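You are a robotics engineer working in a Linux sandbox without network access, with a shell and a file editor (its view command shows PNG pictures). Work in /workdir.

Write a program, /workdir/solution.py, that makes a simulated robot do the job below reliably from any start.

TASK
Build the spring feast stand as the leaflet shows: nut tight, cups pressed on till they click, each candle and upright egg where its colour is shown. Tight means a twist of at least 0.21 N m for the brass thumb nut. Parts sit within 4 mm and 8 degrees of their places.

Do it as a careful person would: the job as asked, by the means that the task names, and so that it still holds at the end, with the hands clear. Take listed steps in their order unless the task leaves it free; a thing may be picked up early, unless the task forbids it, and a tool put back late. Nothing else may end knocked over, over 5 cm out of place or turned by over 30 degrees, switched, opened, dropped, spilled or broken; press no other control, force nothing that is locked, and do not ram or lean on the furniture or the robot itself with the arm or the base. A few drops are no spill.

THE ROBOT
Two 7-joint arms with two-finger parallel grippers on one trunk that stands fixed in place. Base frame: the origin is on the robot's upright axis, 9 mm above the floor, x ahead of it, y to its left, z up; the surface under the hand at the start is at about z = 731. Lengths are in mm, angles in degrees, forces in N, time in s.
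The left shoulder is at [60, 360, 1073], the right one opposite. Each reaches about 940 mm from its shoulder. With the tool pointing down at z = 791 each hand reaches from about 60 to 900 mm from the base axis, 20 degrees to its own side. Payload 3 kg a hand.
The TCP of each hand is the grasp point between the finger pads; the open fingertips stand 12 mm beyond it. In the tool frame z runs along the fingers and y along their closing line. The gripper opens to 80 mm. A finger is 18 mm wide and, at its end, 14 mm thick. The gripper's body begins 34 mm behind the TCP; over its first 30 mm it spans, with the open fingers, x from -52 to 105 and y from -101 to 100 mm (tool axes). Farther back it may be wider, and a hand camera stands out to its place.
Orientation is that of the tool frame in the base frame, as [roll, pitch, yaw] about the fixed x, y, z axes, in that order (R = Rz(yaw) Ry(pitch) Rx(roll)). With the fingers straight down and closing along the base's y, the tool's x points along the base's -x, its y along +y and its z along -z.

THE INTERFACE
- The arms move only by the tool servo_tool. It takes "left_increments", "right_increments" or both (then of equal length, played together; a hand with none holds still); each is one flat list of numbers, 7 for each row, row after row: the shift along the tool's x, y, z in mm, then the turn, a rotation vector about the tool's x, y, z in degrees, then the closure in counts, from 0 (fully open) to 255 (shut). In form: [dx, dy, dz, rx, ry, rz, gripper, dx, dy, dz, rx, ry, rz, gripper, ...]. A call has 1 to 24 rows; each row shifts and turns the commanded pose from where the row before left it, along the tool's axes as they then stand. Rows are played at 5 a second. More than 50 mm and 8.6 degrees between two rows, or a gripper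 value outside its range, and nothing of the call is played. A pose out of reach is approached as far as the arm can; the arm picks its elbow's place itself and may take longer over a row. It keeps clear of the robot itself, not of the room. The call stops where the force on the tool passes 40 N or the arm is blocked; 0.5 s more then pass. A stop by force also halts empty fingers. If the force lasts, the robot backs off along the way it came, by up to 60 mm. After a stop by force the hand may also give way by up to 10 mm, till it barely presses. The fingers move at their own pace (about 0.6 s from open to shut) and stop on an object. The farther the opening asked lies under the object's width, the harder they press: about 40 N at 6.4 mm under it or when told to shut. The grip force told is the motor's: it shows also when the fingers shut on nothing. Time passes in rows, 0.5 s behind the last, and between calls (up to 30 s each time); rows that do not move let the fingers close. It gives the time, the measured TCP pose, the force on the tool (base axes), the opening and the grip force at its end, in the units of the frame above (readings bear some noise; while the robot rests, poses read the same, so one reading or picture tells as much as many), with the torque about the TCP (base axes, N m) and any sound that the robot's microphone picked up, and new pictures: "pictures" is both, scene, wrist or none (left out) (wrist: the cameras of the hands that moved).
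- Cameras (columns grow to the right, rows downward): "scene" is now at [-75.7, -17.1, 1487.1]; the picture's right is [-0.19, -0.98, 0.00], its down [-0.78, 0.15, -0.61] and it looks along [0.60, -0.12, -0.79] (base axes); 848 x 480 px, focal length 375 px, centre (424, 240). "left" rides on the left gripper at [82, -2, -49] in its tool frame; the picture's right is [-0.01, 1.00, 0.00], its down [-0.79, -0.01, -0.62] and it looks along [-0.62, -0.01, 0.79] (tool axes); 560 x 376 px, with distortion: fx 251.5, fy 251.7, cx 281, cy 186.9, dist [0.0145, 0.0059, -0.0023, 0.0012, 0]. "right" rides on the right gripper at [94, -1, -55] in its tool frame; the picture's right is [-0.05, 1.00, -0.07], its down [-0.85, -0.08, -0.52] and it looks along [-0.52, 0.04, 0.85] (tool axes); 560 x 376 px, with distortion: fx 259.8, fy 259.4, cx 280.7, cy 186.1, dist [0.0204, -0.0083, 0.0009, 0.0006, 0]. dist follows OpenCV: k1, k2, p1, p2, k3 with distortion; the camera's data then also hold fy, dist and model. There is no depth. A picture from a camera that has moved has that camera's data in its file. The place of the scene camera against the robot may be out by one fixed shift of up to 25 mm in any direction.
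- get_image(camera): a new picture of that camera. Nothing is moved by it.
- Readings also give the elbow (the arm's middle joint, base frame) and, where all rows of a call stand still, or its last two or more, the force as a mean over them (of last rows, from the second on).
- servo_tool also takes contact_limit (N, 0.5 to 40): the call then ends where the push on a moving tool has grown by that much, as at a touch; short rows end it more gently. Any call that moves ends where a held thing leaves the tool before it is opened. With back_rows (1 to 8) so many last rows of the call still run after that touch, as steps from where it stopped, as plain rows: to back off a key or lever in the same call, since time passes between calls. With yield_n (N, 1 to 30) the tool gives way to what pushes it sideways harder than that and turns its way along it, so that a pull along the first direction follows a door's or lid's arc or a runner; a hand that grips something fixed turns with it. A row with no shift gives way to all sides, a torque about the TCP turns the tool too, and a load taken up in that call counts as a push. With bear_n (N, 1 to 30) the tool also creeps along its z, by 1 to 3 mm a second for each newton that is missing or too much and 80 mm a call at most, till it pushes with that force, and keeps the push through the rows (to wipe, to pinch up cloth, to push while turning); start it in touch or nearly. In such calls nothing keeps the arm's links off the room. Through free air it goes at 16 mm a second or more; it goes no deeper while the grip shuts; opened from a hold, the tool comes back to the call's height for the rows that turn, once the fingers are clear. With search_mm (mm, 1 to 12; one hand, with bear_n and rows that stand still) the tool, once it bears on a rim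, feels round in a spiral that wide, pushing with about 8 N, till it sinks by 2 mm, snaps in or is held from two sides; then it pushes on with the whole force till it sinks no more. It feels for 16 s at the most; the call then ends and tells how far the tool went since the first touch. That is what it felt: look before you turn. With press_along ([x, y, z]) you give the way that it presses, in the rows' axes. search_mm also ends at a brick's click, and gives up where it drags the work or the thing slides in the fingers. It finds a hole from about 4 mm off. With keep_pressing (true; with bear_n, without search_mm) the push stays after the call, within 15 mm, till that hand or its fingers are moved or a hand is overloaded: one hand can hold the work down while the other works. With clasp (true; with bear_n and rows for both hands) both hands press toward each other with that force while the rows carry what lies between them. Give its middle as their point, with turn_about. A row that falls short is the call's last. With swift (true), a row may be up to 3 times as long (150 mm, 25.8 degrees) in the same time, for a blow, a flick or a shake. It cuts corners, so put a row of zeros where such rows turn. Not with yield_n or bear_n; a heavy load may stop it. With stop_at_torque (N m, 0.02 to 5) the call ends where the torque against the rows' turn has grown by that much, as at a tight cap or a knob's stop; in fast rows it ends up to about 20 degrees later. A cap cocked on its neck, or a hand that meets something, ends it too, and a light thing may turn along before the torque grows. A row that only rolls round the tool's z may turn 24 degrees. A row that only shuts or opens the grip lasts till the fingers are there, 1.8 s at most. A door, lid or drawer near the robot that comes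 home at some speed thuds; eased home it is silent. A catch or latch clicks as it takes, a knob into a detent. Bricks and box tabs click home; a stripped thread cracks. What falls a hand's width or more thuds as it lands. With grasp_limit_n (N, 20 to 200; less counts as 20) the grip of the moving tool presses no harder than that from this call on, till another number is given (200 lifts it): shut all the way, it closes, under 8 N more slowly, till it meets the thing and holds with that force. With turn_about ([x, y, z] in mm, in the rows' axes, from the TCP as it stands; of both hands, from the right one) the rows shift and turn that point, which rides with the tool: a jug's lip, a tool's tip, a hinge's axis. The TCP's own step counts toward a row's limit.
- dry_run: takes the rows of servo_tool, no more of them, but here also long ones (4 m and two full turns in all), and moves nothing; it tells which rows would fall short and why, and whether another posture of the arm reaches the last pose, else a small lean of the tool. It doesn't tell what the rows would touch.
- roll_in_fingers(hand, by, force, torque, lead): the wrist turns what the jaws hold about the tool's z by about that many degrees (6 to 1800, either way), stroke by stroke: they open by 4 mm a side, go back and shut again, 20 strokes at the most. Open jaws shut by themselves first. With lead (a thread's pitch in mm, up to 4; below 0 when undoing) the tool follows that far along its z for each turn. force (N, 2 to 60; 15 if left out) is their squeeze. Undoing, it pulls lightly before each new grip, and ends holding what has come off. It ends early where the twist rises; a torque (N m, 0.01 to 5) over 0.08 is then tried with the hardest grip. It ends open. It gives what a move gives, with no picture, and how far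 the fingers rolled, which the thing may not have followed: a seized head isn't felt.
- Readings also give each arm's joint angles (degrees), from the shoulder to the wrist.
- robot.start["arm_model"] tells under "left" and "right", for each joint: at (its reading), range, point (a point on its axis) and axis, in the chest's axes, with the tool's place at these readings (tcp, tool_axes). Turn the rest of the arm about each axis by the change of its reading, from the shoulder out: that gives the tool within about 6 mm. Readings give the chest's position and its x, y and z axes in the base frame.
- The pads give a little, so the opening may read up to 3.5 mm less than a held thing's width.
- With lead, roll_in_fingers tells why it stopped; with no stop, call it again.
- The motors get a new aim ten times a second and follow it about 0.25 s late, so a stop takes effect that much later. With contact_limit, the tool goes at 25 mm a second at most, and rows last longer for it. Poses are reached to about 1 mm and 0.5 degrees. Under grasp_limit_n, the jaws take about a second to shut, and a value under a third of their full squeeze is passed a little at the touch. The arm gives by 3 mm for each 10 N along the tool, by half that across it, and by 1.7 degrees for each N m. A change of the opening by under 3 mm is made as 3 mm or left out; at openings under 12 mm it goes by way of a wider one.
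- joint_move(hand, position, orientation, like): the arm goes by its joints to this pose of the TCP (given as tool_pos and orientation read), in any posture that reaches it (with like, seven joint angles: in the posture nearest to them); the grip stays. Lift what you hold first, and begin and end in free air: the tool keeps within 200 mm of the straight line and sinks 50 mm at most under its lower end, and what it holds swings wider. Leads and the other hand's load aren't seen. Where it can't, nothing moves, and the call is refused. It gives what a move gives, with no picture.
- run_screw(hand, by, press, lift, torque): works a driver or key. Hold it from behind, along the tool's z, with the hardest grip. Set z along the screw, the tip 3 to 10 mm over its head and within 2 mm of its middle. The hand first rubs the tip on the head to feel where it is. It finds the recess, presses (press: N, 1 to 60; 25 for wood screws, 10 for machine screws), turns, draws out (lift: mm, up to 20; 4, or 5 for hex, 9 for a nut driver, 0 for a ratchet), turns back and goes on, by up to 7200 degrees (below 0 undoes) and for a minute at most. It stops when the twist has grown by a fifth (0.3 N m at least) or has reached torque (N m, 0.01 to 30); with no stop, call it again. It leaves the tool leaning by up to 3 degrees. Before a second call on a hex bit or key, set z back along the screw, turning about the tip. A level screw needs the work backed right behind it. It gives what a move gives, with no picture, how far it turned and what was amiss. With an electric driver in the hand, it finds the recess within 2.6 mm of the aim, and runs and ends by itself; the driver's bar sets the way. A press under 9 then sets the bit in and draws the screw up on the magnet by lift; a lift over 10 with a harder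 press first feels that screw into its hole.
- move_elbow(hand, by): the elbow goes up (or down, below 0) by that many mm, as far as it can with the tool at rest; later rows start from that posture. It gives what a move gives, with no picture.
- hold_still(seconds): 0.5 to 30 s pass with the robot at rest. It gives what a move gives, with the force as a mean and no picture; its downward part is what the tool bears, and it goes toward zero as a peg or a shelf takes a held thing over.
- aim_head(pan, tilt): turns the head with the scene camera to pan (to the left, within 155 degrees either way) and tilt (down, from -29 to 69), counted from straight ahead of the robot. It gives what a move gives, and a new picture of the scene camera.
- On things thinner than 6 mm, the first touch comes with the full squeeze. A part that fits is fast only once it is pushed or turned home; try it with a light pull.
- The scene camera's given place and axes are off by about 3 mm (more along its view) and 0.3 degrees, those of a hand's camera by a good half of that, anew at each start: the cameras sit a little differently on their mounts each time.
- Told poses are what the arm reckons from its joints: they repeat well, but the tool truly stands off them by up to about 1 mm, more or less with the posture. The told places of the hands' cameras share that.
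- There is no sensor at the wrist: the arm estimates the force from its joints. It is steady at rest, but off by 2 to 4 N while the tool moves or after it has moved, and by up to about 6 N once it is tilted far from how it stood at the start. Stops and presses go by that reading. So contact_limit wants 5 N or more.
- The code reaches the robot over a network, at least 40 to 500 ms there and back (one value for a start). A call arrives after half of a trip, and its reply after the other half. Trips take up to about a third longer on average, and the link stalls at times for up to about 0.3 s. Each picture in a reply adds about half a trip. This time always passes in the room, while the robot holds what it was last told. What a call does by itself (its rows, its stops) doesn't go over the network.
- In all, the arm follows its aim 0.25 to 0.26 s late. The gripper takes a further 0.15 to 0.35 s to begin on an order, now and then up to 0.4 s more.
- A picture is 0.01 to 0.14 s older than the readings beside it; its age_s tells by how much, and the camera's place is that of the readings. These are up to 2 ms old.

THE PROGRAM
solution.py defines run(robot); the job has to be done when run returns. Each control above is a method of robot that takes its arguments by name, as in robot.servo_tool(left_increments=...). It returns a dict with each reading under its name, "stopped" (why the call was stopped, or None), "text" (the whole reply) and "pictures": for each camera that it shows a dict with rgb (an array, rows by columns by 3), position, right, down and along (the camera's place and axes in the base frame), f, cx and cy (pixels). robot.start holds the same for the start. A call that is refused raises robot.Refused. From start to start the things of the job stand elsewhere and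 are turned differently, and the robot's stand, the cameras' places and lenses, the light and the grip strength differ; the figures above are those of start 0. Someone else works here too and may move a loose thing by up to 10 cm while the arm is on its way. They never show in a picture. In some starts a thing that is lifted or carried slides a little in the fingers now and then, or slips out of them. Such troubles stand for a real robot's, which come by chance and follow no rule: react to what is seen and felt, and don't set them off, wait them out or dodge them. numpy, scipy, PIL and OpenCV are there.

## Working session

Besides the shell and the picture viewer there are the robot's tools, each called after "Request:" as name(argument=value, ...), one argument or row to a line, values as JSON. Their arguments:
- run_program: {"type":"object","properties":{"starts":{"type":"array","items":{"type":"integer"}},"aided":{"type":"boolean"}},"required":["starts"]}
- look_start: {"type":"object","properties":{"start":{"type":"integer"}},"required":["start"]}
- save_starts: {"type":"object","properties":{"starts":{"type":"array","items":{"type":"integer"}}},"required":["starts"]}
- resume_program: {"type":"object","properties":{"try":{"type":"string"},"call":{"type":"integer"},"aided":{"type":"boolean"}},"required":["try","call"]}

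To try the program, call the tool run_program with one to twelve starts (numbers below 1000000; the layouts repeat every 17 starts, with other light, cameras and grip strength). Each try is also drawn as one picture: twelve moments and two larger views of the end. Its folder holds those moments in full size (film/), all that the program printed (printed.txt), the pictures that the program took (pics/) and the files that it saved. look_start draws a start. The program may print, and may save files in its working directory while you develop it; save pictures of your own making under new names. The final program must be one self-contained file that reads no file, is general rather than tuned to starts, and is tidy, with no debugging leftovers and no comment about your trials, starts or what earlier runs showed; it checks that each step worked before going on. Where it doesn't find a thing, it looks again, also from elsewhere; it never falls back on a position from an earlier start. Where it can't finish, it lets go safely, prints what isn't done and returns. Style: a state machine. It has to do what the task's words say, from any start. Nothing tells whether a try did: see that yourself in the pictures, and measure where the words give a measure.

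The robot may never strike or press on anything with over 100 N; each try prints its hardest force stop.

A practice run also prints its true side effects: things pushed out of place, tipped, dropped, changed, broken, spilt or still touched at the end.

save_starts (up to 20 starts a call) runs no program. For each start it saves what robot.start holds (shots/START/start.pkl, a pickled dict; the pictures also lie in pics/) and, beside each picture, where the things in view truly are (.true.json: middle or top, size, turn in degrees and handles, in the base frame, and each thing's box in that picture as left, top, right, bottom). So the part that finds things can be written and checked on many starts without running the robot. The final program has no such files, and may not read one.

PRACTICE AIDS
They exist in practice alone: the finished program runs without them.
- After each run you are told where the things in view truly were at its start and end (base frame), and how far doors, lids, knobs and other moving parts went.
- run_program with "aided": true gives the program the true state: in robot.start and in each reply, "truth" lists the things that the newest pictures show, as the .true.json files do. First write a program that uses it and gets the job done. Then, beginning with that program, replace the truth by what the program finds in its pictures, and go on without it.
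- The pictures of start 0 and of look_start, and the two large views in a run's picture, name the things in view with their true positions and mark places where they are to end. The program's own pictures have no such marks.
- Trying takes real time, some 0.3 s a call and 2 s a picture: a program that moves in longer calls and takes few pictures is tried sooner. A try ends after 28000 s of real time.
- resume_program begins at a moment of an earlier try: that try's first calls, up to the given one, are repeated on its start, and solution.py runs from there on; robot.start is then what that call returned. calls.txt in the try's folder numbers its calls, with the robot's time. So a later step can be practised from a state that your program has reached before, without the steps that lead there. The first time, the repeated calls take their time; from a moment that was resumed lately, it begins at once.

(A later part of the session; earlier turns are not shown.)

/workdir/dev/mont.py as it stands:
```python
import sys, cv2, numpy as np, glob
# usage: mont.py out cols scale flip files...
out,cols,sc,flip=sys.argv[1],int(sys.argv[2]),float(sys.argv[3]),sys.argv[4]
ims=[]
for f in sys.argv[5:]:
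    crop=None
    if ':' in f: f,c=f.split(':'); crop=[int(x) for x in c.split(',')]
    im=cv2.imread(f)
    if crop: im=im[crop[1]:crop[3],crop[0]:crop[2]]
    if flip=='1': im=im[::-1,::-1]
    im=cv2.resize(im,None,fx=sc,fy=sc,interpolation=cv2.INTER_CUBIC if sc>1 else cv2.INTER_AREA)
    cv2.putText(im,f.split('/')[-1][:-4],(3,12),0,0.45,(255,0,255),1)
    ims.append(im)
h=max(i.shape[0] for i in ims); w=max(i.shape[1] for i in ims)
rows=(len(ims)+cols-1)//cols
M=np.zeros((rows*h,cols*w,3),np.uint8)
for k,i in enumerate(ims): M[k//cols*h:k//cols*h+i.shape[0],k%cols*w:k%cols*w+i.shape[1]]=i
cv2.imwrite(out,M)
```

```bash
cd /workdir && grep -v "  pic" runs/007_start0/log.txt | cut -c1-420; ls runs/007_start0/pics | grep png | tr '\n' ' '; grep "  pic" runs/007_start0/log.txt | tr -d '\n'
```

```text
   1 servo {} -> [ 399.9  349.2 1079.4] F [-0.9  0.2 -2.1] M [ 0.09 -0.07  0.08] w 80.1 0.1 {"left joints allow a turn about the tool's z of": [270.0, -170.0]}
   2 servo {} -> [ 400.4 -559.3 1080.3] F [ 0.  -0.6  0.3] M [-0.02  0.04 -0.07] w 80.1 0.1 {"right joints allow a turn about the tool's z of": [200.0, -230.0]}
EGG
   3 servo {} -> [ 505.3 -342.1  812.1] F [ 0.2 -0.5 -0.5] M [ 0.    0.08 -0.15] w 54.0 0.0 {"right joints allow a turn about the tool's z of": [70.0, -350.0]}
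prefit [ 0.54 -0.41 -0.  ] 0.6681531471588079
   5 servo {} -> [ 506.1 -340.7  778.3] F [ 0.3 -0.2 -0.2] M [-0.09  0.13  0.  ] w 54.0 0.1 {"right joints allow a turn about the tool's z of": [70.0, -350.0]}
   6 servo {} -> [ 506.8 -342.   778.3] F [ 0.3  0.2 -0.8] M [-0.23 -0.02  0.05] w 54.0 0.0 {"right joints allow a turn about the tool's z of": [70.0, -350.0]}
   7 servo {} -> [ 507.2 -341.5  778.3] F [ 0.6 -1.2 -0.3] M [-0.07  0.01  0.09] w 54.0 0.1 {"right joints allow a turn about the tool's z of": [70.0, -350.0]}
   8 servo {'contact_limit': 10} -> [ 505.9 -341.6  766.6] F [ 0.7 -1.1 -1.6] M [ 0.01  0.21 -0.02] w 54.0 0.1 {"right joints allow a turn about the tool's z of": [80.0, -350.0]}
   9 servo {'grasp_limit_n': 40} -> [ 505.9 -341.6  766.5] F [ 0.1 -0.5 -1. ] M [-0.01  0.18  0.09] w 37.8 39.8 {"right joints allow a turn about the tool's z of": [80.0, -350.0]}
   10 servo {} -> [ 506.3 -341.4  806.2] F [-0.2  0.5  0. ] M [-0.1  -0.02 -0.05] w 37.8 40.1 {"right joints allow a turn about the tool's z of": [70.0, -350.0]}
inhand [ 0.22  0.64 27.  ] [ 1.56  0.59 27.02] [-0.94  1.26 -1.26] 0.755388674595542
   12 servo {} -> [ 423.8 -235.5 1010.4] F [0.6 0.4 0.3] M [-0.25 -0.06  0.16] w 37.8 39.9 {"right joints allow a turn about the tool's z of": [170.0, -250.0]}
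   13 servo {} -> [ 400.4 -205.9  782.7] F [0.1 0.1 0. ] M [ 0.02 -0.03 -0.03] w 37.8 39.8 {"right joints allow a turn about the tool's z of": [200.0, -230.0]}
   14 servo {} -> [ 401.4 -206.4  782.6] F [ 0.2 -0.9 -0.2] M [-0.01  0.05 -0.02] w 37.8 40.0 {"right joints allow a turn about the tool's z of": [200.0, -230.0]}
   15 servo {} -> [ 400.9 -205.9  782.3] F [ 0.3 -1.4 -0.7] M [-0.07 -0.05 -0.03] w 37.8 40.3 {"right joints allow a turn about the tool's z of": [200.0, -230.0]}
   17 servo {'contact_limit': 8} -> [ 400.9 -206.2  764.9] F [ 0.  -0.8  0.9] M [-0.22  0.11  0.2 ] w 37.8 39.7 {'stopped': "stopped in row 1 (right hand): the force on the tool changed by as much as was asked; the commanded pose now lies on the row's line, as far along as the tool got", "right joints allow a turn about the tool's z of": [200.0, -230.0], 'stopped in row 1 (right hand)': "the force on the tool changed
short 1.66
   19 servo {} -> [ 400.9 -204.9  764.6] F [ 0.2 -0.3 -0.6] M [-0.1   0.07  0.13] w 49.8 0.1 {"right joints allow a turn about the tool's z of": [200.0, -230.0]}
   20 servo {} -> [ 400.5 -205.7  809.7] F [ 0.4 -0.3  0.1] M [ 0.08  0.01 -0.08] w 49.8 0.1 {"right joints allow a turn about the tool's z of": [200.0, -230.0]}
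placed [-0.59 -1.17  0.66] [-3.04  2.56 -0.48] 0.7018313290887193
   22 servo {} -> [ 398.2 -559.8 1080. ] F [-0.5  0.7  0.5] M [-0.22 -0.16 -0.05] w 49.8 0.0 {"right joints allow a turn about the tool's z of": [200.0, -230.0]}
HUB
   23 servo {} -> [372.8 144.5 801.1] F [-2.6 -0.2  0.3] M [-0.09 -0.18  0.19] w 66.9 0.1 {"left joints allow a turn about the tool's z of": [200.0, -220.0]}
prefit [-0.22  0.1  -0.  ] 0.8662675543729756
   25 servo {} -> [372.2 144.6 766.7] F [-2.   1.1  0.4] M [-0.07 -0.09  0.  ] w 66.9 0.0 {"left joints allow a turn about the tool's z of": [200.0, -220.0]}
   26 servo {} -> [372.3 144.6 766.6] F [-1.7  1.3 -0.3] M [ 0.01 -0.08  0.06] w 66.9 0.1 {"left joints allow a turn about the tool's z of": [200.0, -220.0]}
   27 servo {} -> [372.6 145.6 767.6] F [-1.7  1.  -0.6] M [-0.02 -0.02  0.07] w 66.9 0.0 {"left joints allow a turn about the tool's z of": [200.0, -220.0]}
   28 servo {'contact_limit': 10} -> [372.2 144.5 754.8] F [-1.7  1.8  0.3] M [-0.03  0.11  0.24] w 66.9 0.1 {"left joints allow a turn about the tool's z of": [200.0, -230.0]}
   29 servo {'grasp_limit_n': 40} -> [372.2 144.5 754.8] F [-1.8  1.7  0.3] M [-0.02  0.1   0.21] w 51.0 40.5 {"left joints allow a turn about the tool's z of": [200.0, -230.0]}
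   30 servo {} -> [372.2 144.6 794.2] F [-0.6  0.  -2. ] M [ 0.08  0.07 -0.22] w 51.0 40.0 {"left joints allow a turn about the tool's z of": [200.0, -220.0]}
inhand [ 0.28  0.11 14.8 ] [-0.49 -0.44 15.42] [0.18 0.12 0.  ] 0.7884403478107054
   32 servo {} -> [ 446.8 -134.1  884.2] F [-1.2  0.4  0.3] M [ 0.01 -0.03  0.08] w 51.0 39.8 {"left joints allow a turn about the tool's z of": [220.0, -180.0]}
   33 servo {} -> [ 447.  -134.   881.7] F [-0.7  0.7  0.1] M [ 0.03 -0.06  0.09] w 51.0 40.1 {"left joints allow a turn about the tool's z of": [210.0, -180.0]}
   34 servo {} -> [ 445.9 -135.   882.7] F [-0.2  0.8 -0.8] M [0.04 0.03 0.05] w 51.0 40.4 {"left joints allow a turn about the tool's z of": [210.0, -180.0]}
   35 servo {} -> [ 446.6 -134.5  881.9] F [-0.6  0.1 -0.5] M [ 0.17 -0.11  0.07] w 51.0 40.1 {"left joints allow a turn about the tool's z of": [210.0, -180.0]}
   37 servo {'contact_limit': 8} -> [ 446.4 -135.1  829.7] F [-0.2  0.8  1.5] M [ 0.09  0.09 -0.08] w 51.0 39.6 {'stopped': "stopped in row 2 (left hand): the force on the tool changed by as much as was asked; the commanded pose now lies on the row's line, as far along as the tool got", "left joints allow a turn about the tool's z of": [210.0, -180.0], 'stopped in row 2 (left hand)': "the force on the tool changed by
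short -0.3
   39 servo {} -> [ 446.4 -135.1  829.7] F [-0.3  0.9  1.4] M [ 0.07  0.07 -0.07] w 62.1 0.0 {"left joints allow a turn about the tool's z of": [210.0, -180.0]}
   40 servo {} -> [ 446.5 -135.4  874.1] F [-0.4  0.8 -0.7] M [-0.05 -0.06  0.  ] w 62.1 0.1 {"left joints allow a turn about the tool's z of": [210.0, -180.0]}
placed [ 0.47  0.04 -0.16] [-0.28 -0.11  0.02] 0.7618911240575078
ARM
   42 servo {} -> [ 660.4  122.5 1009.3] F [-0.9  0.7 -1.7] M [-0.07  0.02 -0.01] w 21.3 0.2 {"left joints allow a turn about the tool's z of": [280.0, -60.0]}
   43 servo {} -> [713.  187.  805.8] F [-2.   1.5  1.2] M [ 0.04 -0.26  0.12] w 21.3 0.0 {"left joints allow a turn about the tool's z of": [320.0, -50.0]}
prefit [-0.14  0.17 -0.  ] 0.6565482014906963
   45 servo {} -> [711.7 187.8 774. ] F [-1.7  1.   1.1] M [-0.19 -0.24  0.01] w 21.3 0.1 {"left joints allow a turn about the tool's z of": [320.0, -60.0]}
   46 servo {} -> [712.  186.6 773.4] F [-0.8  1.6  0.2] M [-0.12 -0.08  0.21] w 21.3 0.0 {"left joints allow a turn about the tool's z of": [320.0, -60.0]}
   47 servo {} -> [712.  187.4 773.5] F [ 0.1  1.5 -0.1] M [-0.04  0.02  0.18] w 21.3 0.0 {"left joints allow a turn about the tool's z of": [320.0, -60.0]}
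   48 servo {'contact_limit': 10} -> [712.5 187.3 762.3] F [-0.5  0.6  1.3] M [-0.09 -0.06  0.01] w 21.3 0.1 {"left joints allow a turn about the tool's z of": [320.0, -60.0]}
   49 servo {'grasp_limit_n': 40} -> [712.6 187.2 762.1] F [-0.5  0.7  0.4] M [-0.22  0.14  0.04] w 4.2 40.2 {"left joints allow a turn about the tool's z of": [320.0, -60.0]}
   50 servo {} -> [712.  186.8 801.7] F [-1.2  1.7 -1.1] M [-0.04 -0.01  0.06] w 4.2 39.9 {"left joints allow a turn about the tool's z of": [320.0, -60.0]}
inhand [ 6.1  0.5 13.4] [ 6.17 -0.01 13.65] [-0.32 -0.28 -0.19] 0.6435712916308777
   52 servo {} -> [ 440.3 -111.6  869.7] F [-1.8  0.1  0. ] M [ 0.13 -0.09 -0.03] w 4.2 39.9 {"left joints allow a turn about the tool's z of": [360.0, 0.0]}
   53 servo {} -> [ 441.2 -112.8  870.9] F [-2.1  0.  -1.4] M [-0.03 -0.15  0.04] w 4.2 39.9 {"left joints allow a turn about the tool's z of": [360.0, 0.0]}
   54 servo {} -> [ 441.3 -112.8  871.8] F [-2.  -0.3 -2.1] M [ 0.04 -0.21  0.08] w 4.2 39.9 {"left joints allow a turn about the tool's z of": [360.0, 0.0]}
   55 servo {} -> [ 440.9 -112.2  871.6] F [-2.4 -0.4 -1.8] M [ 0.01 -0.16 -0.01] w 4.2 40.1 {"left joints allow a turn about the tool's z of": [360.0, 0.0]}
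   57 servo {'contact_limit': 8} -> [ 441.8 -112.4  847.4] F [-1.7  0.4  0. ] M [0.07 0.01 0.01] w 4.2 39.8 {'stopped': "stopped in row 1 (left hand): the force on the tool changed by as much as was asked; the commanded pose now lies on the row's line, as far along as the tool got", "left joints allow a turn about the tool's z of": [360.0, 0.0], 'stopped in row 1 (left hand)': "the force on the tool changed by as muc
short -0.8
   59 servo {} -> [ 441.8 -112.3  847.4] F [-1.8  0.4 -0.2] M [ 0.11  0.01 -0.01] w 16.2 0.1 {"left joints allow a turn about the tool's z of": [360.0, 0.0]}
   60 servo {} -> [ 441.3 -112.4  891.8] F [-0.7  0.  -2.1] M [-0.09  0.14  0.08] w 16.2 0.1 {"left joints allow a turn about the tool's z of": [350.0, 0.0]}
placed [-0.55 -0.57  1.41] [ 0.41  4.73 -0.33] 0.5858376360676808
DISH
   62 servo {} -> [ 438.1  -90.9 1010.6] F [-2.3  0.3  0.9] M [ 0.06 -0.08  0.06] w 42.0 0.0 {'left hand out of reach, approached as far as the arm can': 'row 6 (row 6: joint 7 at its end (1 is at the shoulder); short by 4.0 mm and 2.0 degrees)', "left joints allow a turn about the tool's z of": [330.0, 0.0]}
   63 servo {} -> [ 438.4  -90.5 1010.4] F [-2.3  0.3  1. ] M [ 0.1  -0.07  0.06] w 42.0 0.1 {'left hand out of reach, approached as far as the arm can': 'row 1 (row 1: joint 7 at its end (1 is at the shoulder); short by 13.0 mm and 6.0 degrees)', "left joints allow a turn about the tool's z of": [330.0, 0.0]}
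prefit [ 0.06 -2.39 -0.  ] 0.8276778137242196
   65 servo {} -> [ 438.4  -90.5 1010.4] F [-2.3  0.2  0.8] M [ 0.12 -0.07  0.04] w 42.0 0.1 {'left hand out of reach, approached as far as the arm can': 'row 1 (row 1: joint 7 at its end (1 is at the shoulder); short by 20.0 mm and 8.0 degrees)', "left joints allow a turn about the tool's z of": [330.0, 0.0]}
   66 servo {} -> [ 438.4  -90.5 1010.4] F [-2.5  0.   1. ] M [ 0.13 -0.08  0.09] w 42.0 0.1 {'left hand out of reach, approached as far as the arm can': 'row 1 (row 1: joint 7 at its end (1 is at the shoulder); short by 20.0 mm and 8.0 degrees)', "left joints allow a turn about the tool's z of": [330.0, 0.0]}
   67 servo {} -> [ 438.4  -90.5 1010.4] F [-2.4  0.1  0.9] M [ 0.12 -0.08  0.04] w 42.0 0.0 {'left hand out of reach, approached as far as the arm can': 'row 1 (row 1: joint 7 at its end (1 is at the shoulder); short by 20.0 mm and 8.0 degrees)', "left joints allow a turn about the tool's z of": [330.0, 0.0]}
   68 servo {'contact_limit': 10} -> [ 438.4  -90.5 1010.4] F [-2.3  0.1  1. ] M [ 0.14 -0.06  0.04] w 42.0 0.0 {'left hand out of reach, approached as far as the arm can': 'row 1 (row 1: joint 7 at its end (1 is at the shoulder); short by 20.0 mm and 8.0 degrees)', "left joints allow a turn about the tool's z of": [330.0, 0.0]}
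   69 servo {'grasp_limit_n': 40} -> [ 438.4  -90.5 1010.4] F [-2.2  0.1  0.8] M [ 0.14 -0.07  0.05] w 80.1 0.1 {"left joints allow a turn about the tool's z of": [330.0, 0.0]}
   70 servo {} -> [ 438.8  -90.5 1050.3] F [-1.9  1.  -1.6] M [ 0.03 -0.1   0.01] w 80.1 0.2 {"left joints allow a turn about the tool's z of": [330.0, 0.0]}
inhand [-320.    -87.55  267.86] [-319.64  -87.47  266.21] [-0.07  6.43  0.01] 0.08404774043506011
   72 servo {} -> [ 439.9  -91.8 1049.7] F [-1.6  0.6 -0.5] M [-0.07 -0.15  0.1 ] w 80.1 0.1 {'left hand out of reach, approached as far as the arm can': 'row 2 (row 2: joint 2, 7 at its end (1 is at the shoulder); short by 32.0 mm and 1.0 degrees)', "left joints allow a turn about the tool's z of": [320.0, 0.0]}
   73 servo {} -> [ 439.8  -91.7 1049.9] F [-1.9  0.7 -0.3] M [-0.05 -0.18  0.1 ] w 80.1 0.0 {'left hand out of reach, approached as far as the arm can': 'row 1 (row 1: joint 2, 7 at its end (1 is at the shoulder); short by 45.0 mm and 2.0 degrees)', "left joints allow a turn about the tool's z of": [320.0, 0.0]}
   74 servo {} -> [ 439.8  -91.7 1049.8] F [-1.8  0.6 -0.3] M [-0.05 -0.17  0.09] w 80.1 0.0 {'left hand out of reach, approached as far as the arm can': 'row 1 (row 1: joint 2, 7 at its end (1 is at the shoulder); short by 45.0 mm and 2.0 degrees)', "left joints allow a turn about the tool's z of": [320.0, 0.0]}
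   75 servo {} -> [ 439.8  -91.7 1049.8] F [-1.8  0.6 -0.3] M [-0.06 -0.19  0.08] w 80.1 0.1 {'left hand out of reach, approached as far as the arm can': 'row 1 (row 1: joint 2, 7 at its end (1 is at the shoulder); short by 45.0 mm and 2.0 degrees)', "left joints allow a turn about the tool's z of": [320.0, 0.0]}
   77 servo {'contact_limit': 8} -> [ 439.8  -91.6 1049.8] F [-1.9  0.6 -0.2] M [-0.06 -0.18  0.1 ] w 80.1 0.0 {'left hand out of reach, approached as far as the arm can': 'row 1 (row 1: joint 2, 7 at its end (1 is at the shoulder); short by 44.0 mm and 2.0 degrees)', "left joints allow a turn about the tool's z of": [320.0, 0.0]}
short -15.83
   79 servo {} -> [ 439.8  -91.7 1049.8] F [-1.9  0.7 -0.2] M [-0.07 -0.19  0.1 ] w 42.0 0.0 {"left joints allow a turn about the tool's z of": [320.0, 0.0]}
   80 servo {} -> [ 439.4  -91.7 1094.2] F [-1.9  1.2 -1.5] M [ 0.12  0.02 -0.03] w 42.0 0.1 {"left joints allow a turn about the tool's z of": [320.0, 0.0]}
placed [ 1.48  4.44 -2.43] [11.74 -0.79  0.32] 0.12128271119299007
NUT
   82 servo {} -> [ 434.   305.9 1022.6] F [-1.1 -0.4 -0.5] M [ 0.19 -0.09  0.14] w 45.0 0.1 {"left joints allow a turn about the tool's z of": [170.0, -200.0]}
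   83 servo {} -> [432.7 375.3 790.9] F [-0.9  0.   0. ] M [ 0.2  -0.16  0.23] w 45.0 0.1 {"left joints allow a turn about the tool's z of": [200.0, -230.0]}
prefit [-0.02 -0.5  -0.  ] 0.8708994789287916
   85 servo {} -> [432.2 374.9 757.8] F [0.  0.6 0.8] M [-0.01  0.02  0.12] w 45.0 0.1 {"left joints allow a turn about the tool's z of": [90.0, -230.0]}
   86 servo {'contact_limit': 10} -> [432.5 374.4 746.1] F [-0.6  1.3  0.5] M [-0.03  0.11  0.18] w 45.0 0.1 {"left joints allow a turn about the tool's z of": [80.0, -240.0]}
   87 servo {'grasp_limit_n': 40} -> [432.5 374.8 746.3] F [-0.2  0.8  0.2] M [-0.05  0.07  0.04] w 26.4 40.1 {"left joints allow a turn about the tool's z of": [80.0, -240.0]}
   88 servo {} -> [431.9 374.4 785.8] F [-1.   0.5 -1.6] M [ 0.11 -0.12 -0.02] w 26.4 39.8 {"left joints allow a turn about the tool's z of": [200.0, -230.0]}
inhand [ 0.51 -0.2  15.1 ] [ 1.02 -0.13 15.4 ] [ 0.24  0.64 -0.26] 0.9535849019395075
   90 servo {} -> [ 448.2 -136.   944.5] F [-1.  -0.3  0. ] M [0.09 0.09 0.11] w 26.4 40.2 {"left joints allow a turn about the tool's z of": [200.0, -150.0]}
   91 servo {} -> [ 448.6 -134.6  880.6] F [-0.7  0.6  0. ] M [ 0.11 -0.14  0.11] w 26.4 40.3 {"left joints allow a turn about the tool's z of": [240.0, -150.0]}
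   92 servo {} -> [ 447.1 -136.8  882.9] F [-0.8  1.6 -1. ] M [-0.02  0.09  0.03] w 26.4 39.9 {"left joints allow a turn about the tool's z of": [240.0, -150.0]}
   93 servo {} -> [ 446.1 -135.5  882.6] F [-0.5  1.3 -0.5] M [0.04 0.11 0.03] w 26.4 40.0 {"left joints allow a turn about the tool's z of": [240.0, -150.0]}
   94 servo {} -> [ 447.2 -135.8  883.5] F [-0.9  1.4 -0.6] M [-0.06  0.01 -0.08] w 26.4 39.7 {"left joints allow a turn about the tool's z of": [240.0, -150.0]}
   96 servo {'contact_limit': 8} -> [ 446.9 -135.7  871.5] F [-2.6  0.2 -0.1] M [ 0.04 -0.11  0.14] w 26.4 40.5 {'stopped': "stopped in row 1 (left hand): the force on the tool changed by as much as was asked; the commanded pose now lies on the row's line, as far along as the tool got", "left joints allow a turn about the tool's z of": [240.0, -150.0], 'stopped in row 1 (left hand)': "the force on the tool changed by
short 6.71
   98 servo {'bear_n': 12, 'search_mm': 4} -> [ 446.8 -135.   871. ] F [-6.2 -2.1  6.9] M [-0.04  0.23  0.03] w 26.1 39.6 {"left joints allow a turn about the tool's z of": [240.0, -150.0], 'the left tool went since the first touch': [0.1, 0.8, -0.8]}
short after search [-0.02  0.7   6.21]
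   99 roll_ {'hand': 'left', 'by': 1800, 'force': 15, 'torque': 0.3, 'lead': 1.25} -> [ 449.5 -132.3  867.3] F [-0.3  0.9 -0.5] M [ 0.07  0.05 -0.02] w 41.4 0.1 {'fingers rolled': 1120.0, 'strokes': 7}
   101 roll_ {'hand': 'left', 'by': 1800, 'force': 15, 'torque': 0.3, 'lead': 1.25} -> [ 449.  -131.3  865.7] F [-0.3  0.5 -0.3] M [0.05 0.13 0.07] w 41.4 0.0 {'fingers rolled': 900.0, 'strokes': 6}
   103 roll_ {'hand': 'left', 'by': 1800, 'force': 15, 'torque': 0.3, 'lead': 1.25} -> [ 448.9 -131.3  864.9] F [-0.7  0.  -0.6] M [0.13 0.08 0.16] w 41.1 0.0 {'stopped': 'the twist at the wrist rose to the torque asked for', 'fingers rolled': 311.0, 'strokes': 5}
   106 servo {} -> [ 448.9 -131.3  864.9] F [-0.7  0.  -0.5] M [0.13 0.09 0.18] w 41.1 0.0 {"left joints allow a turn about the tool's z of": [160.0, -230.0]}
   107 servo {} -> [ 448.4 -131.2  909.5] F [-0.5  0.4  0.4] M [-0.05  0.08  0.21] w 41.1 0.0 {"left joints allow a turn about the tool's z of": [160.0, -200.0]}
placed [-1.09  2.33 -2.49] [-2.24 -0.03 -0.21] 0.8242925337145811
   109 servo {} -> [ 399.7  350.3 1009.8] F [-1.4  0.9  0. ] M [ 0.09 -0.13 -0.01] w 41.1 0.1 {"left joints allow a turn about the tool's z of": [260.0, -170.0]}
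   110 servo {} -> [ 398.9  350.7 1080. ] F [-0.2  0.9  0. ] M [0.05 0.02 0.03] w 41.1 0.1 {"left joints allow a turn about the tool's z of": [270.0, -170.0]}
CUP
   111 servo {} -> [ 421.8 -681.4  800.7] F [-0.3  0.3  0.7] M [-0.13  0.04  0.22] w 36.0 0.2 {"right joints allow a turn about the tool's z of": [200.0, -210.0]}
prefit [-0.78  0.19 -0.  ] 0.9984634958438771
   113 servo {} -> [ 421.2 -679.8  767.1] F [-1.  -1.1 -0.5] M [-0.03 -0.05  0.14] w 36.0 0.0 {"right joints allow a turn about the tool's z of": [210.0, -210.0]}
   114 servo {} -> [ 420.9 -681.   767.2] F [ 0.3 -0.1  0.1] M [0.03 0.11 0.02] w 36.0 0.0 {"right joints allow a turn about the tool's z of": [210.0, -210.0]}
   115 servo {} -> [ 422.1 -681.1  767. ] F [ 0.5 -0.7  0.8] M [-0.08  0.07 -0.04] w 36.0 0.1 {"right joints allow a turn about the tool's z of": [210.0, -210.0]}
   116 servo {'contact_limit': 10} -> [ 420.8 -680.1  755.8] F [0.2 0.3 0.8] M [-0.09 -0.21  0.08] w 36.0 0.2 {"right joints allow a turn about the tool's z of": [210.0, -210.0]}
   117 servo {'grasp_limit_n': 40} -> [ 420.9 -680.   755.5] F [ 0.3 -0.3  0.5] M [-0.06  0.02  0.06] w 19.2 40.4 {"right joints allow a turn about the tool's z of": [210.0, -210.0]}
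   118 servo {} -> [ 420.8 -680.2  794.9] F [-0.4 -0.4  0.4] M [-0.11  0.    0.17] w 19.2 40.4 {"right joints allow a turn about the tool's z of": [200.0, -210.0]}
inhand [-0.23 -0.55 24.7 ] [ 1.18  0.14 24.19] [ 0.1   0.17 -0.99] 0.8218657833153242
   120 servo {} -> [ 429.1  -44.8 1011.6] F [ 0.  -0.7  0.3] M [ 0.16 -0.03  0.08] w 19.2 40.3 {"right joints allow a turn about the tool's z of": [90.0, -230.0]}
   121 servo {} -> [429.  -44.2 885.3] F [-0.8  0.  -0.8] M [-0.05  0.    0.  ] w 19.2 40.0 {"right joints allow a turn about the tool's z of": [80.0, -280.0]}
   122 servo {} -> [427.6 -44.1 883. ] F [ 0.  -0.2  0.1] M [0.04 0.04 0.2 ] w 19.2 40.4 {"right joints allow a turn about the tool's z of": [80.0, -280.0]}
   124 servo {'contact_limit': 8} -> [427.3 -44.1 867.5] F [-0.1  0.8  1.6] M [-0.2  -0.16  0.16] w 19.2 39.8 {"right joints allow a turn about the tool's z of": [90.0, -280.0]}
short -3.68
   125 servo {'bear_n': 12} -> [427.7 -42.8 858.1] F [-0.5  0.8  7.9] M [-0.27 -0.11  0.29] w 19.2 40.1 {"right joints allow a turn about the tool's z of": [90.0, -280.0]}
   126 servo {'bear_n': 20} -> [428.7 -42.2 851.4] F [-0.9  0.5 17.1] M [-0.06 -0.02  0.25] w 19.2 39.9 {"right joints allow a turn about the tool's z of": [90.0, -280.0]}
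   127 servo {'bear_n': 30} -> [429.9 -42.4 845.4] F [-2.6 -2.1 29.2] M [-0.03 -0.07  0.2 ] w 19.2 40.0 {"right joints allow a turn about the tool's z of": [130.0, -280.0]}
   129 servo {} -> [430.6 -41.7 856.4] F [ 0.3 -1.   5.4] M [0.04 0.16 0.24] w 34.2 0.1 {"right joints allow a turn about the tool's z of": [90.0, -280.0]}
   130 servo {} -> [428.5 -43.2 877.7] F [ 0.2 -0.7  0.4] M [-0.03 -0.08 -0.08] w 34.2 0.2 {"right joints allow a turn about the tool's z of": [90.0, -280.0], 'heard': 'thud'}
placed [-2.35 -1.28  3.25] [-4.45 -2.69  0.13] 0.10726011497225339
   132 servo {} -> [ 398.6 -560.4 1079.9] F [-0.4  0.1 -0.2] M [ 0.07 -0.21 -0.02] w 34.2 0.2 {"right joints allow a turn about the tool's z of": [200.0, -230.0]}
POT
   133 servo {} -> [399.1  57.5 850.4] F [-1.6  1.5  1. ] M [-0.11  0.08  0.08] w 68.1 0.1 {"left joints allow a turn about the tool's z of": [260.0, -100.0]}
prefit [-0.34  0.46  0.  ] 0.5596352656893584
   135 servo {} -> [400.4  58.9 817.7] F [-1.   2.8  1.4] M [-0.04 -0.01  0.16] w 68.1 0.0 {"left joints allow a turn about the tool's z of": [270.0, -150.0]}
   136 servo {} -> [400.4  59.1 817.4] F [-1.   2.9  1.4] M [-0.13  0.07  0.09] w 68.1 0.0 {"left joints allow a turn about the tool's z of": [270.0, -150.0]}
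   137 servo {} -> [399.2  58.3 817.5] F [-1.1  3.1  1.3] M [-0.38 -0.15  0.2 ] w 68.1 0.0 {"left joints allow a turn about the tool's z of": [270.0, -150.0]}
   138 servo {'contact_limit': 10} -> [399.2  58.2 805.1] F [-0.9  2.1  0.3] M [-0.21  0.    0.12] w 68.1 0.1 {"left joints allow a turn about the tool's z of": [270.0, -150.0]}
   139 servo {'grasp_limit_n': 20} -> [399.2  58.3 805.1] F [-1.   2.5  0.3] M [-0.22 -0.03  0.1 ] w 51.9 19.7 {"left joints allow a turn about the tool's z of": [270.0, -150.0]}
   140 servo {} -> [398.9  58.6 845.1] F [-0.3  0.  -1.6] M [ 0.09 -0.01 -0.04] w 51.9 19.8 {"left joints allow a turn about the tool's z of": [270.0, -100.0]}
inhand [-0.9   0.36 65.59] [-1.15 -0.87 68.55] [0.49 0.82 0.45] 0.5256738025211396
   142 servo {} -> [ 444.9 -134.3  941.4] F [-0.8  0.6 -0.7] M [0.22 0.02 0.05] w 51.9 20.0 {"left joints allow a turn about the tool's z of": [250.0, -110.0]}
   143 servo {} -> [ 445.4 -133.4  940.8] F [-0.8  0.4 -0.7] M [ 0.09  0.02 -0.07] w 51.9 20.0 {"left joints allow a turn about the tool's z of": [250.0, -110.0]}
   144 servo {} -> [ 445.9 -134.1  941.2] F [-0.8  0.7 -0.7] M [-0.06  0.09  0.03] w 51.9 20.2 {"left joints allow a turn about the tool's z of": [250.0, -110.0]}
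   145 servo {} -> [ 445.4 -133.4  940.2] F [-0.7  0.7 -0.2] M [ 0.01  0.1  -0.06] w 51.9 19.6 {"left joints allow a turn about the tool's z of": [250.0, -110.0]}
   147 servo {'contact_limit': 8} -> [ 445.4 -133.9  914.3] F [1.7 4.5 1.2] M [-0.13 -0.16  0.16] w 51.9 19.8 {"left joints allow a turn about the tool's z of": [250.0, -110.0]}
short -3.63
   149 servo {} -> [ 445.2 -134.7  914.6] F [-0.8  2.1  1. ] M [-0.12 -0.02  0.11] w 66.0 0.0 {"left joints allow a turn about the tool's z of": [250.0, -110.0]}
   150 servo {} -> [ 445.  -134.5  959.6] F [-0.1  1.6 -0.6] M [-0.19  0.12 -0.05] w 66.0 0.2 {"left joints allow a turn about the tool's z of": [250.0, -110.0]}
placed [ 1.86  2.33 -4.42] [ 2.22 -2.44  0.84] 0.6867400325542611
   152 servo {} -> [ 402.   351.  1078.5] F [-1.9  0.7 -0.4] M [ 0.06 -0.28  0.05] w 66.0 0.0 {"left joints allow a turn about the tool's z of": [270.0, -170.0]}
CANDLE
   153 servo {} -> [ 515.3 -558.   852.6] F [-0.4  0.3 -0.4] M [-0.08 -0.12  0.07] w 34.2 0.2 {"right joints allow a turn about the tool's z of": [90.0, -290.0]}
prefit [ 0.12  0.25 -0.  ] 0.6137492254163297
   155 servo {} -> [ 516.3 -558.1  819.4] F [-1.5  0.3  0.3] M [-0.15 -0.24 -0.04] w 34.2 0.1 {"right joints allow a turn about the tool's z of": [130.0, -280.0]}
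   156 servo {} -> [ 516.4 -556.9  819.5] F [-0.5 -1.4  0.9] M [ 0.21 -0.18 -0.1 ] w 34.2 0.0 {"right joints allow a turn about the tool's z of": [130.0, -280.0]}
   157 servo {} -> [ 516.1 -558.2  819.6] F [-0.4  0.5  0.7] M [ 0.08 -0.12 -0.09] w 34.2 0.0 {"right joints allow a turn about the tool's z of": [130.0, -280.0]}
   158 servo {'contact_limit': 10} -> [ 515.8 -557.7  807.7] F [-1.2  0.2 -0.3] M [-0.15 -0.14  0.04] w 34.2 0.2 {"right joints allow a turn about the tool's z of": [130.0, -280.0]}
   159 servo {'grasp_limit_n': 40} -> [ 515.9 -557.8  807.6] F [-1.1  0.  -0.6] M [-0.13 -0.13  0.05] w 19.8 40.6 {"right joints allow a turn about the tool's z of": [130.0, -280.0]}
   160 servo {} -> [ 515.4 -557.6  847.3] F [ 1.  -0.4  0.2] M [-0.15  0.11 -0.04] w 19.8 40.0 {"right joints allow a turn about the tool's z of": [130.0, -280.0]}
inhand [-0.08  0.21 68.1 ] [-2.55  0.56 68.14] [-0.54 -1.56  0.15] 0.8735737532193492
   162 servo {} -> [ 514.8 -557.3 1046.6] F [ 1.8 -0.3 -1. ] M [-0.12  0.26 -0.01] w 19.8 39.8 {"right joints allow a turn about the tool's z of": [80.0, -240.0]}
   163 servo {} -> [ 425.6  -43.8 1049.8] F [0.8 0.  0.5] M [0.05 0.12 0.07] w 19.8 40.7 {"right joints allow a turn about the tool's z of": [130.0, -230.0]}
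   164 servo {} -> [426.1 -44.3 950.3] F [-0.6 -0.2  0.4] M [-0.09 -0.05 -0.11] w 19.8 40.4 {"right joints allow a turn about the tool's z of": [90.0, -230.0]}
   165 servo {} -> [426.1 -44.1 950.5] F [-0.8 -0.5 -0.3] M [ 0.01  0.02 -0.11] w 19.8 39.7 {"right joints allow a turn about the tool's z of": [90.0, -230.0]}
   166 servo {} -> [426.3 -44.1 950.5] F [ 0.  -0.7  0.2] M [-0.14  0.17  0.11] w 19.8 40.0 {"right joints allow a turn about the tool's z of": [90.0, -230.0]}
   167 servo {} -> [424.9 -44.2 950.2] F [-0.6  0.1 -0.5] M [-0.18 -0.02  0.04] w 19.8 39.5 {"right joints allow a turn about the tool's z of": [90.0, -230.0]}
   169 servo {'contact_limit': 8} -> [425.6 -43.8 916.8] F [ 0.1  0.5 -0.1] M [-0.18 -0.19  0.02] w 19.8 40.1 {"right joints allow a turn about the tool's z of": [90.0, -240.0]}
short -4.37
   171 servo {} -> [425.6 -43.8 916.8] F [0.  0.3 0.1] M [-0.17 -0.19  0.02] w 33.6 0.0 {"right joints allow a turn about the tool's z of": [90.0, -240.0]}
   172 servo {} -> [426.  -44.1 961.8] F [-0.8 -1.3 -0.4] M [ 0.16 -0.16 -0.01] w 33.6 0.1 {"right joints allow a turn about the tool's z of": [90.0, -230.0]}
placed [-0.37  3.21 -0.6 ] [ 1.83 -0.41 -0.03] 0.13665153120084764
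   174 servo {} -> [ 398.3 -559.8 1079.4] F [-0.1 -0.2 -0.1] M [ 0.    0.02 -0.06] w 33.6 0.1 {"right joints allow a turn about the tool's z of": [200.0, -230.0]}
   175 servo {} -> [349.5 -81.8 920.8] F [-2.1  3.1 -0.3] M [-0.14  0.04 -0.19] w 66.0 0.1 {"left joints allow a turn about the tool's z of": [320.0, -70.0]}
   177 servo {} -> [383.2 -17.6 923.1] F [-1.8 -0.4  0.7] M [ 0.1  -0.05  0.03] w 66.0 0.1 {"left joints allow a turn about the tool's z of": [280.0, -110.0]}
000_left.png 000_right.png 000_scene.png 005_right.png 013_right.png 019_right.png 022_right.png 025_right.png 030_left.png 038_left.png 044_left.png 047_left.png 050_left.png 054_left.png 062_left.png 068_left.png 070_left.png 074_left.png 077_left.png 085_left.png 091_left.png 093_left.png 097_left.png 101_left.png 107_left.png 114_left.png 116_left.png 121_left.png 124_left.png 127_left.png 128_left.png 131_left.png 135_right.png 143_right.png 147_right.png 152_right.png 156_right.png 159_left.png 166_left.png 172_left.png 174_left.png 177_left.png 180_right.png 188_right.png 195_right.png 197_right.png 200_right.png 204_left.png 206_left.png   pic 4 pre  pic 11 held  pic 16 over  pic 18 in  pic 21 done  pic 24 pre  pic 31 held  pic 36 over  pic 38 in  pic 41 done  pic 44 pre  pic 51 held  pic 56 over  pic 58 in  pic 61 done  pic 64 pre  pic 71 held  pic 76 over  pic 78 in  pic 81 done  pic 84 pre  pic 89 held  pic 95 over  pic 97 stuck  pic 100 rolled  pic 102 rolled  pic 104 rolled  pic 105 in  pic 108 done  pic 112 pre  pic 119 held  pic 123 over  pic 128 in  pic 131 done  pic 134 pre  pic 141 held  pic 146 over  pic 148 in  pic 151 done  pic 154 pre  pic 161 held  pic 168 over  pic 170 in  pic 173 done  pic 176 side  pic 178 side
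```

```bash
cd /workdir && P=runs/007_start0/pics; python dev/mont.py v/a.png 3 1 1 $P/070_left.png $P/077_left.png $P/116_left.png $P/131_left.png $P/147_right.png $P/152_right.png $P/174_left.png $P/204_left.png $P/206_left.png
```

```text
(no output)
```

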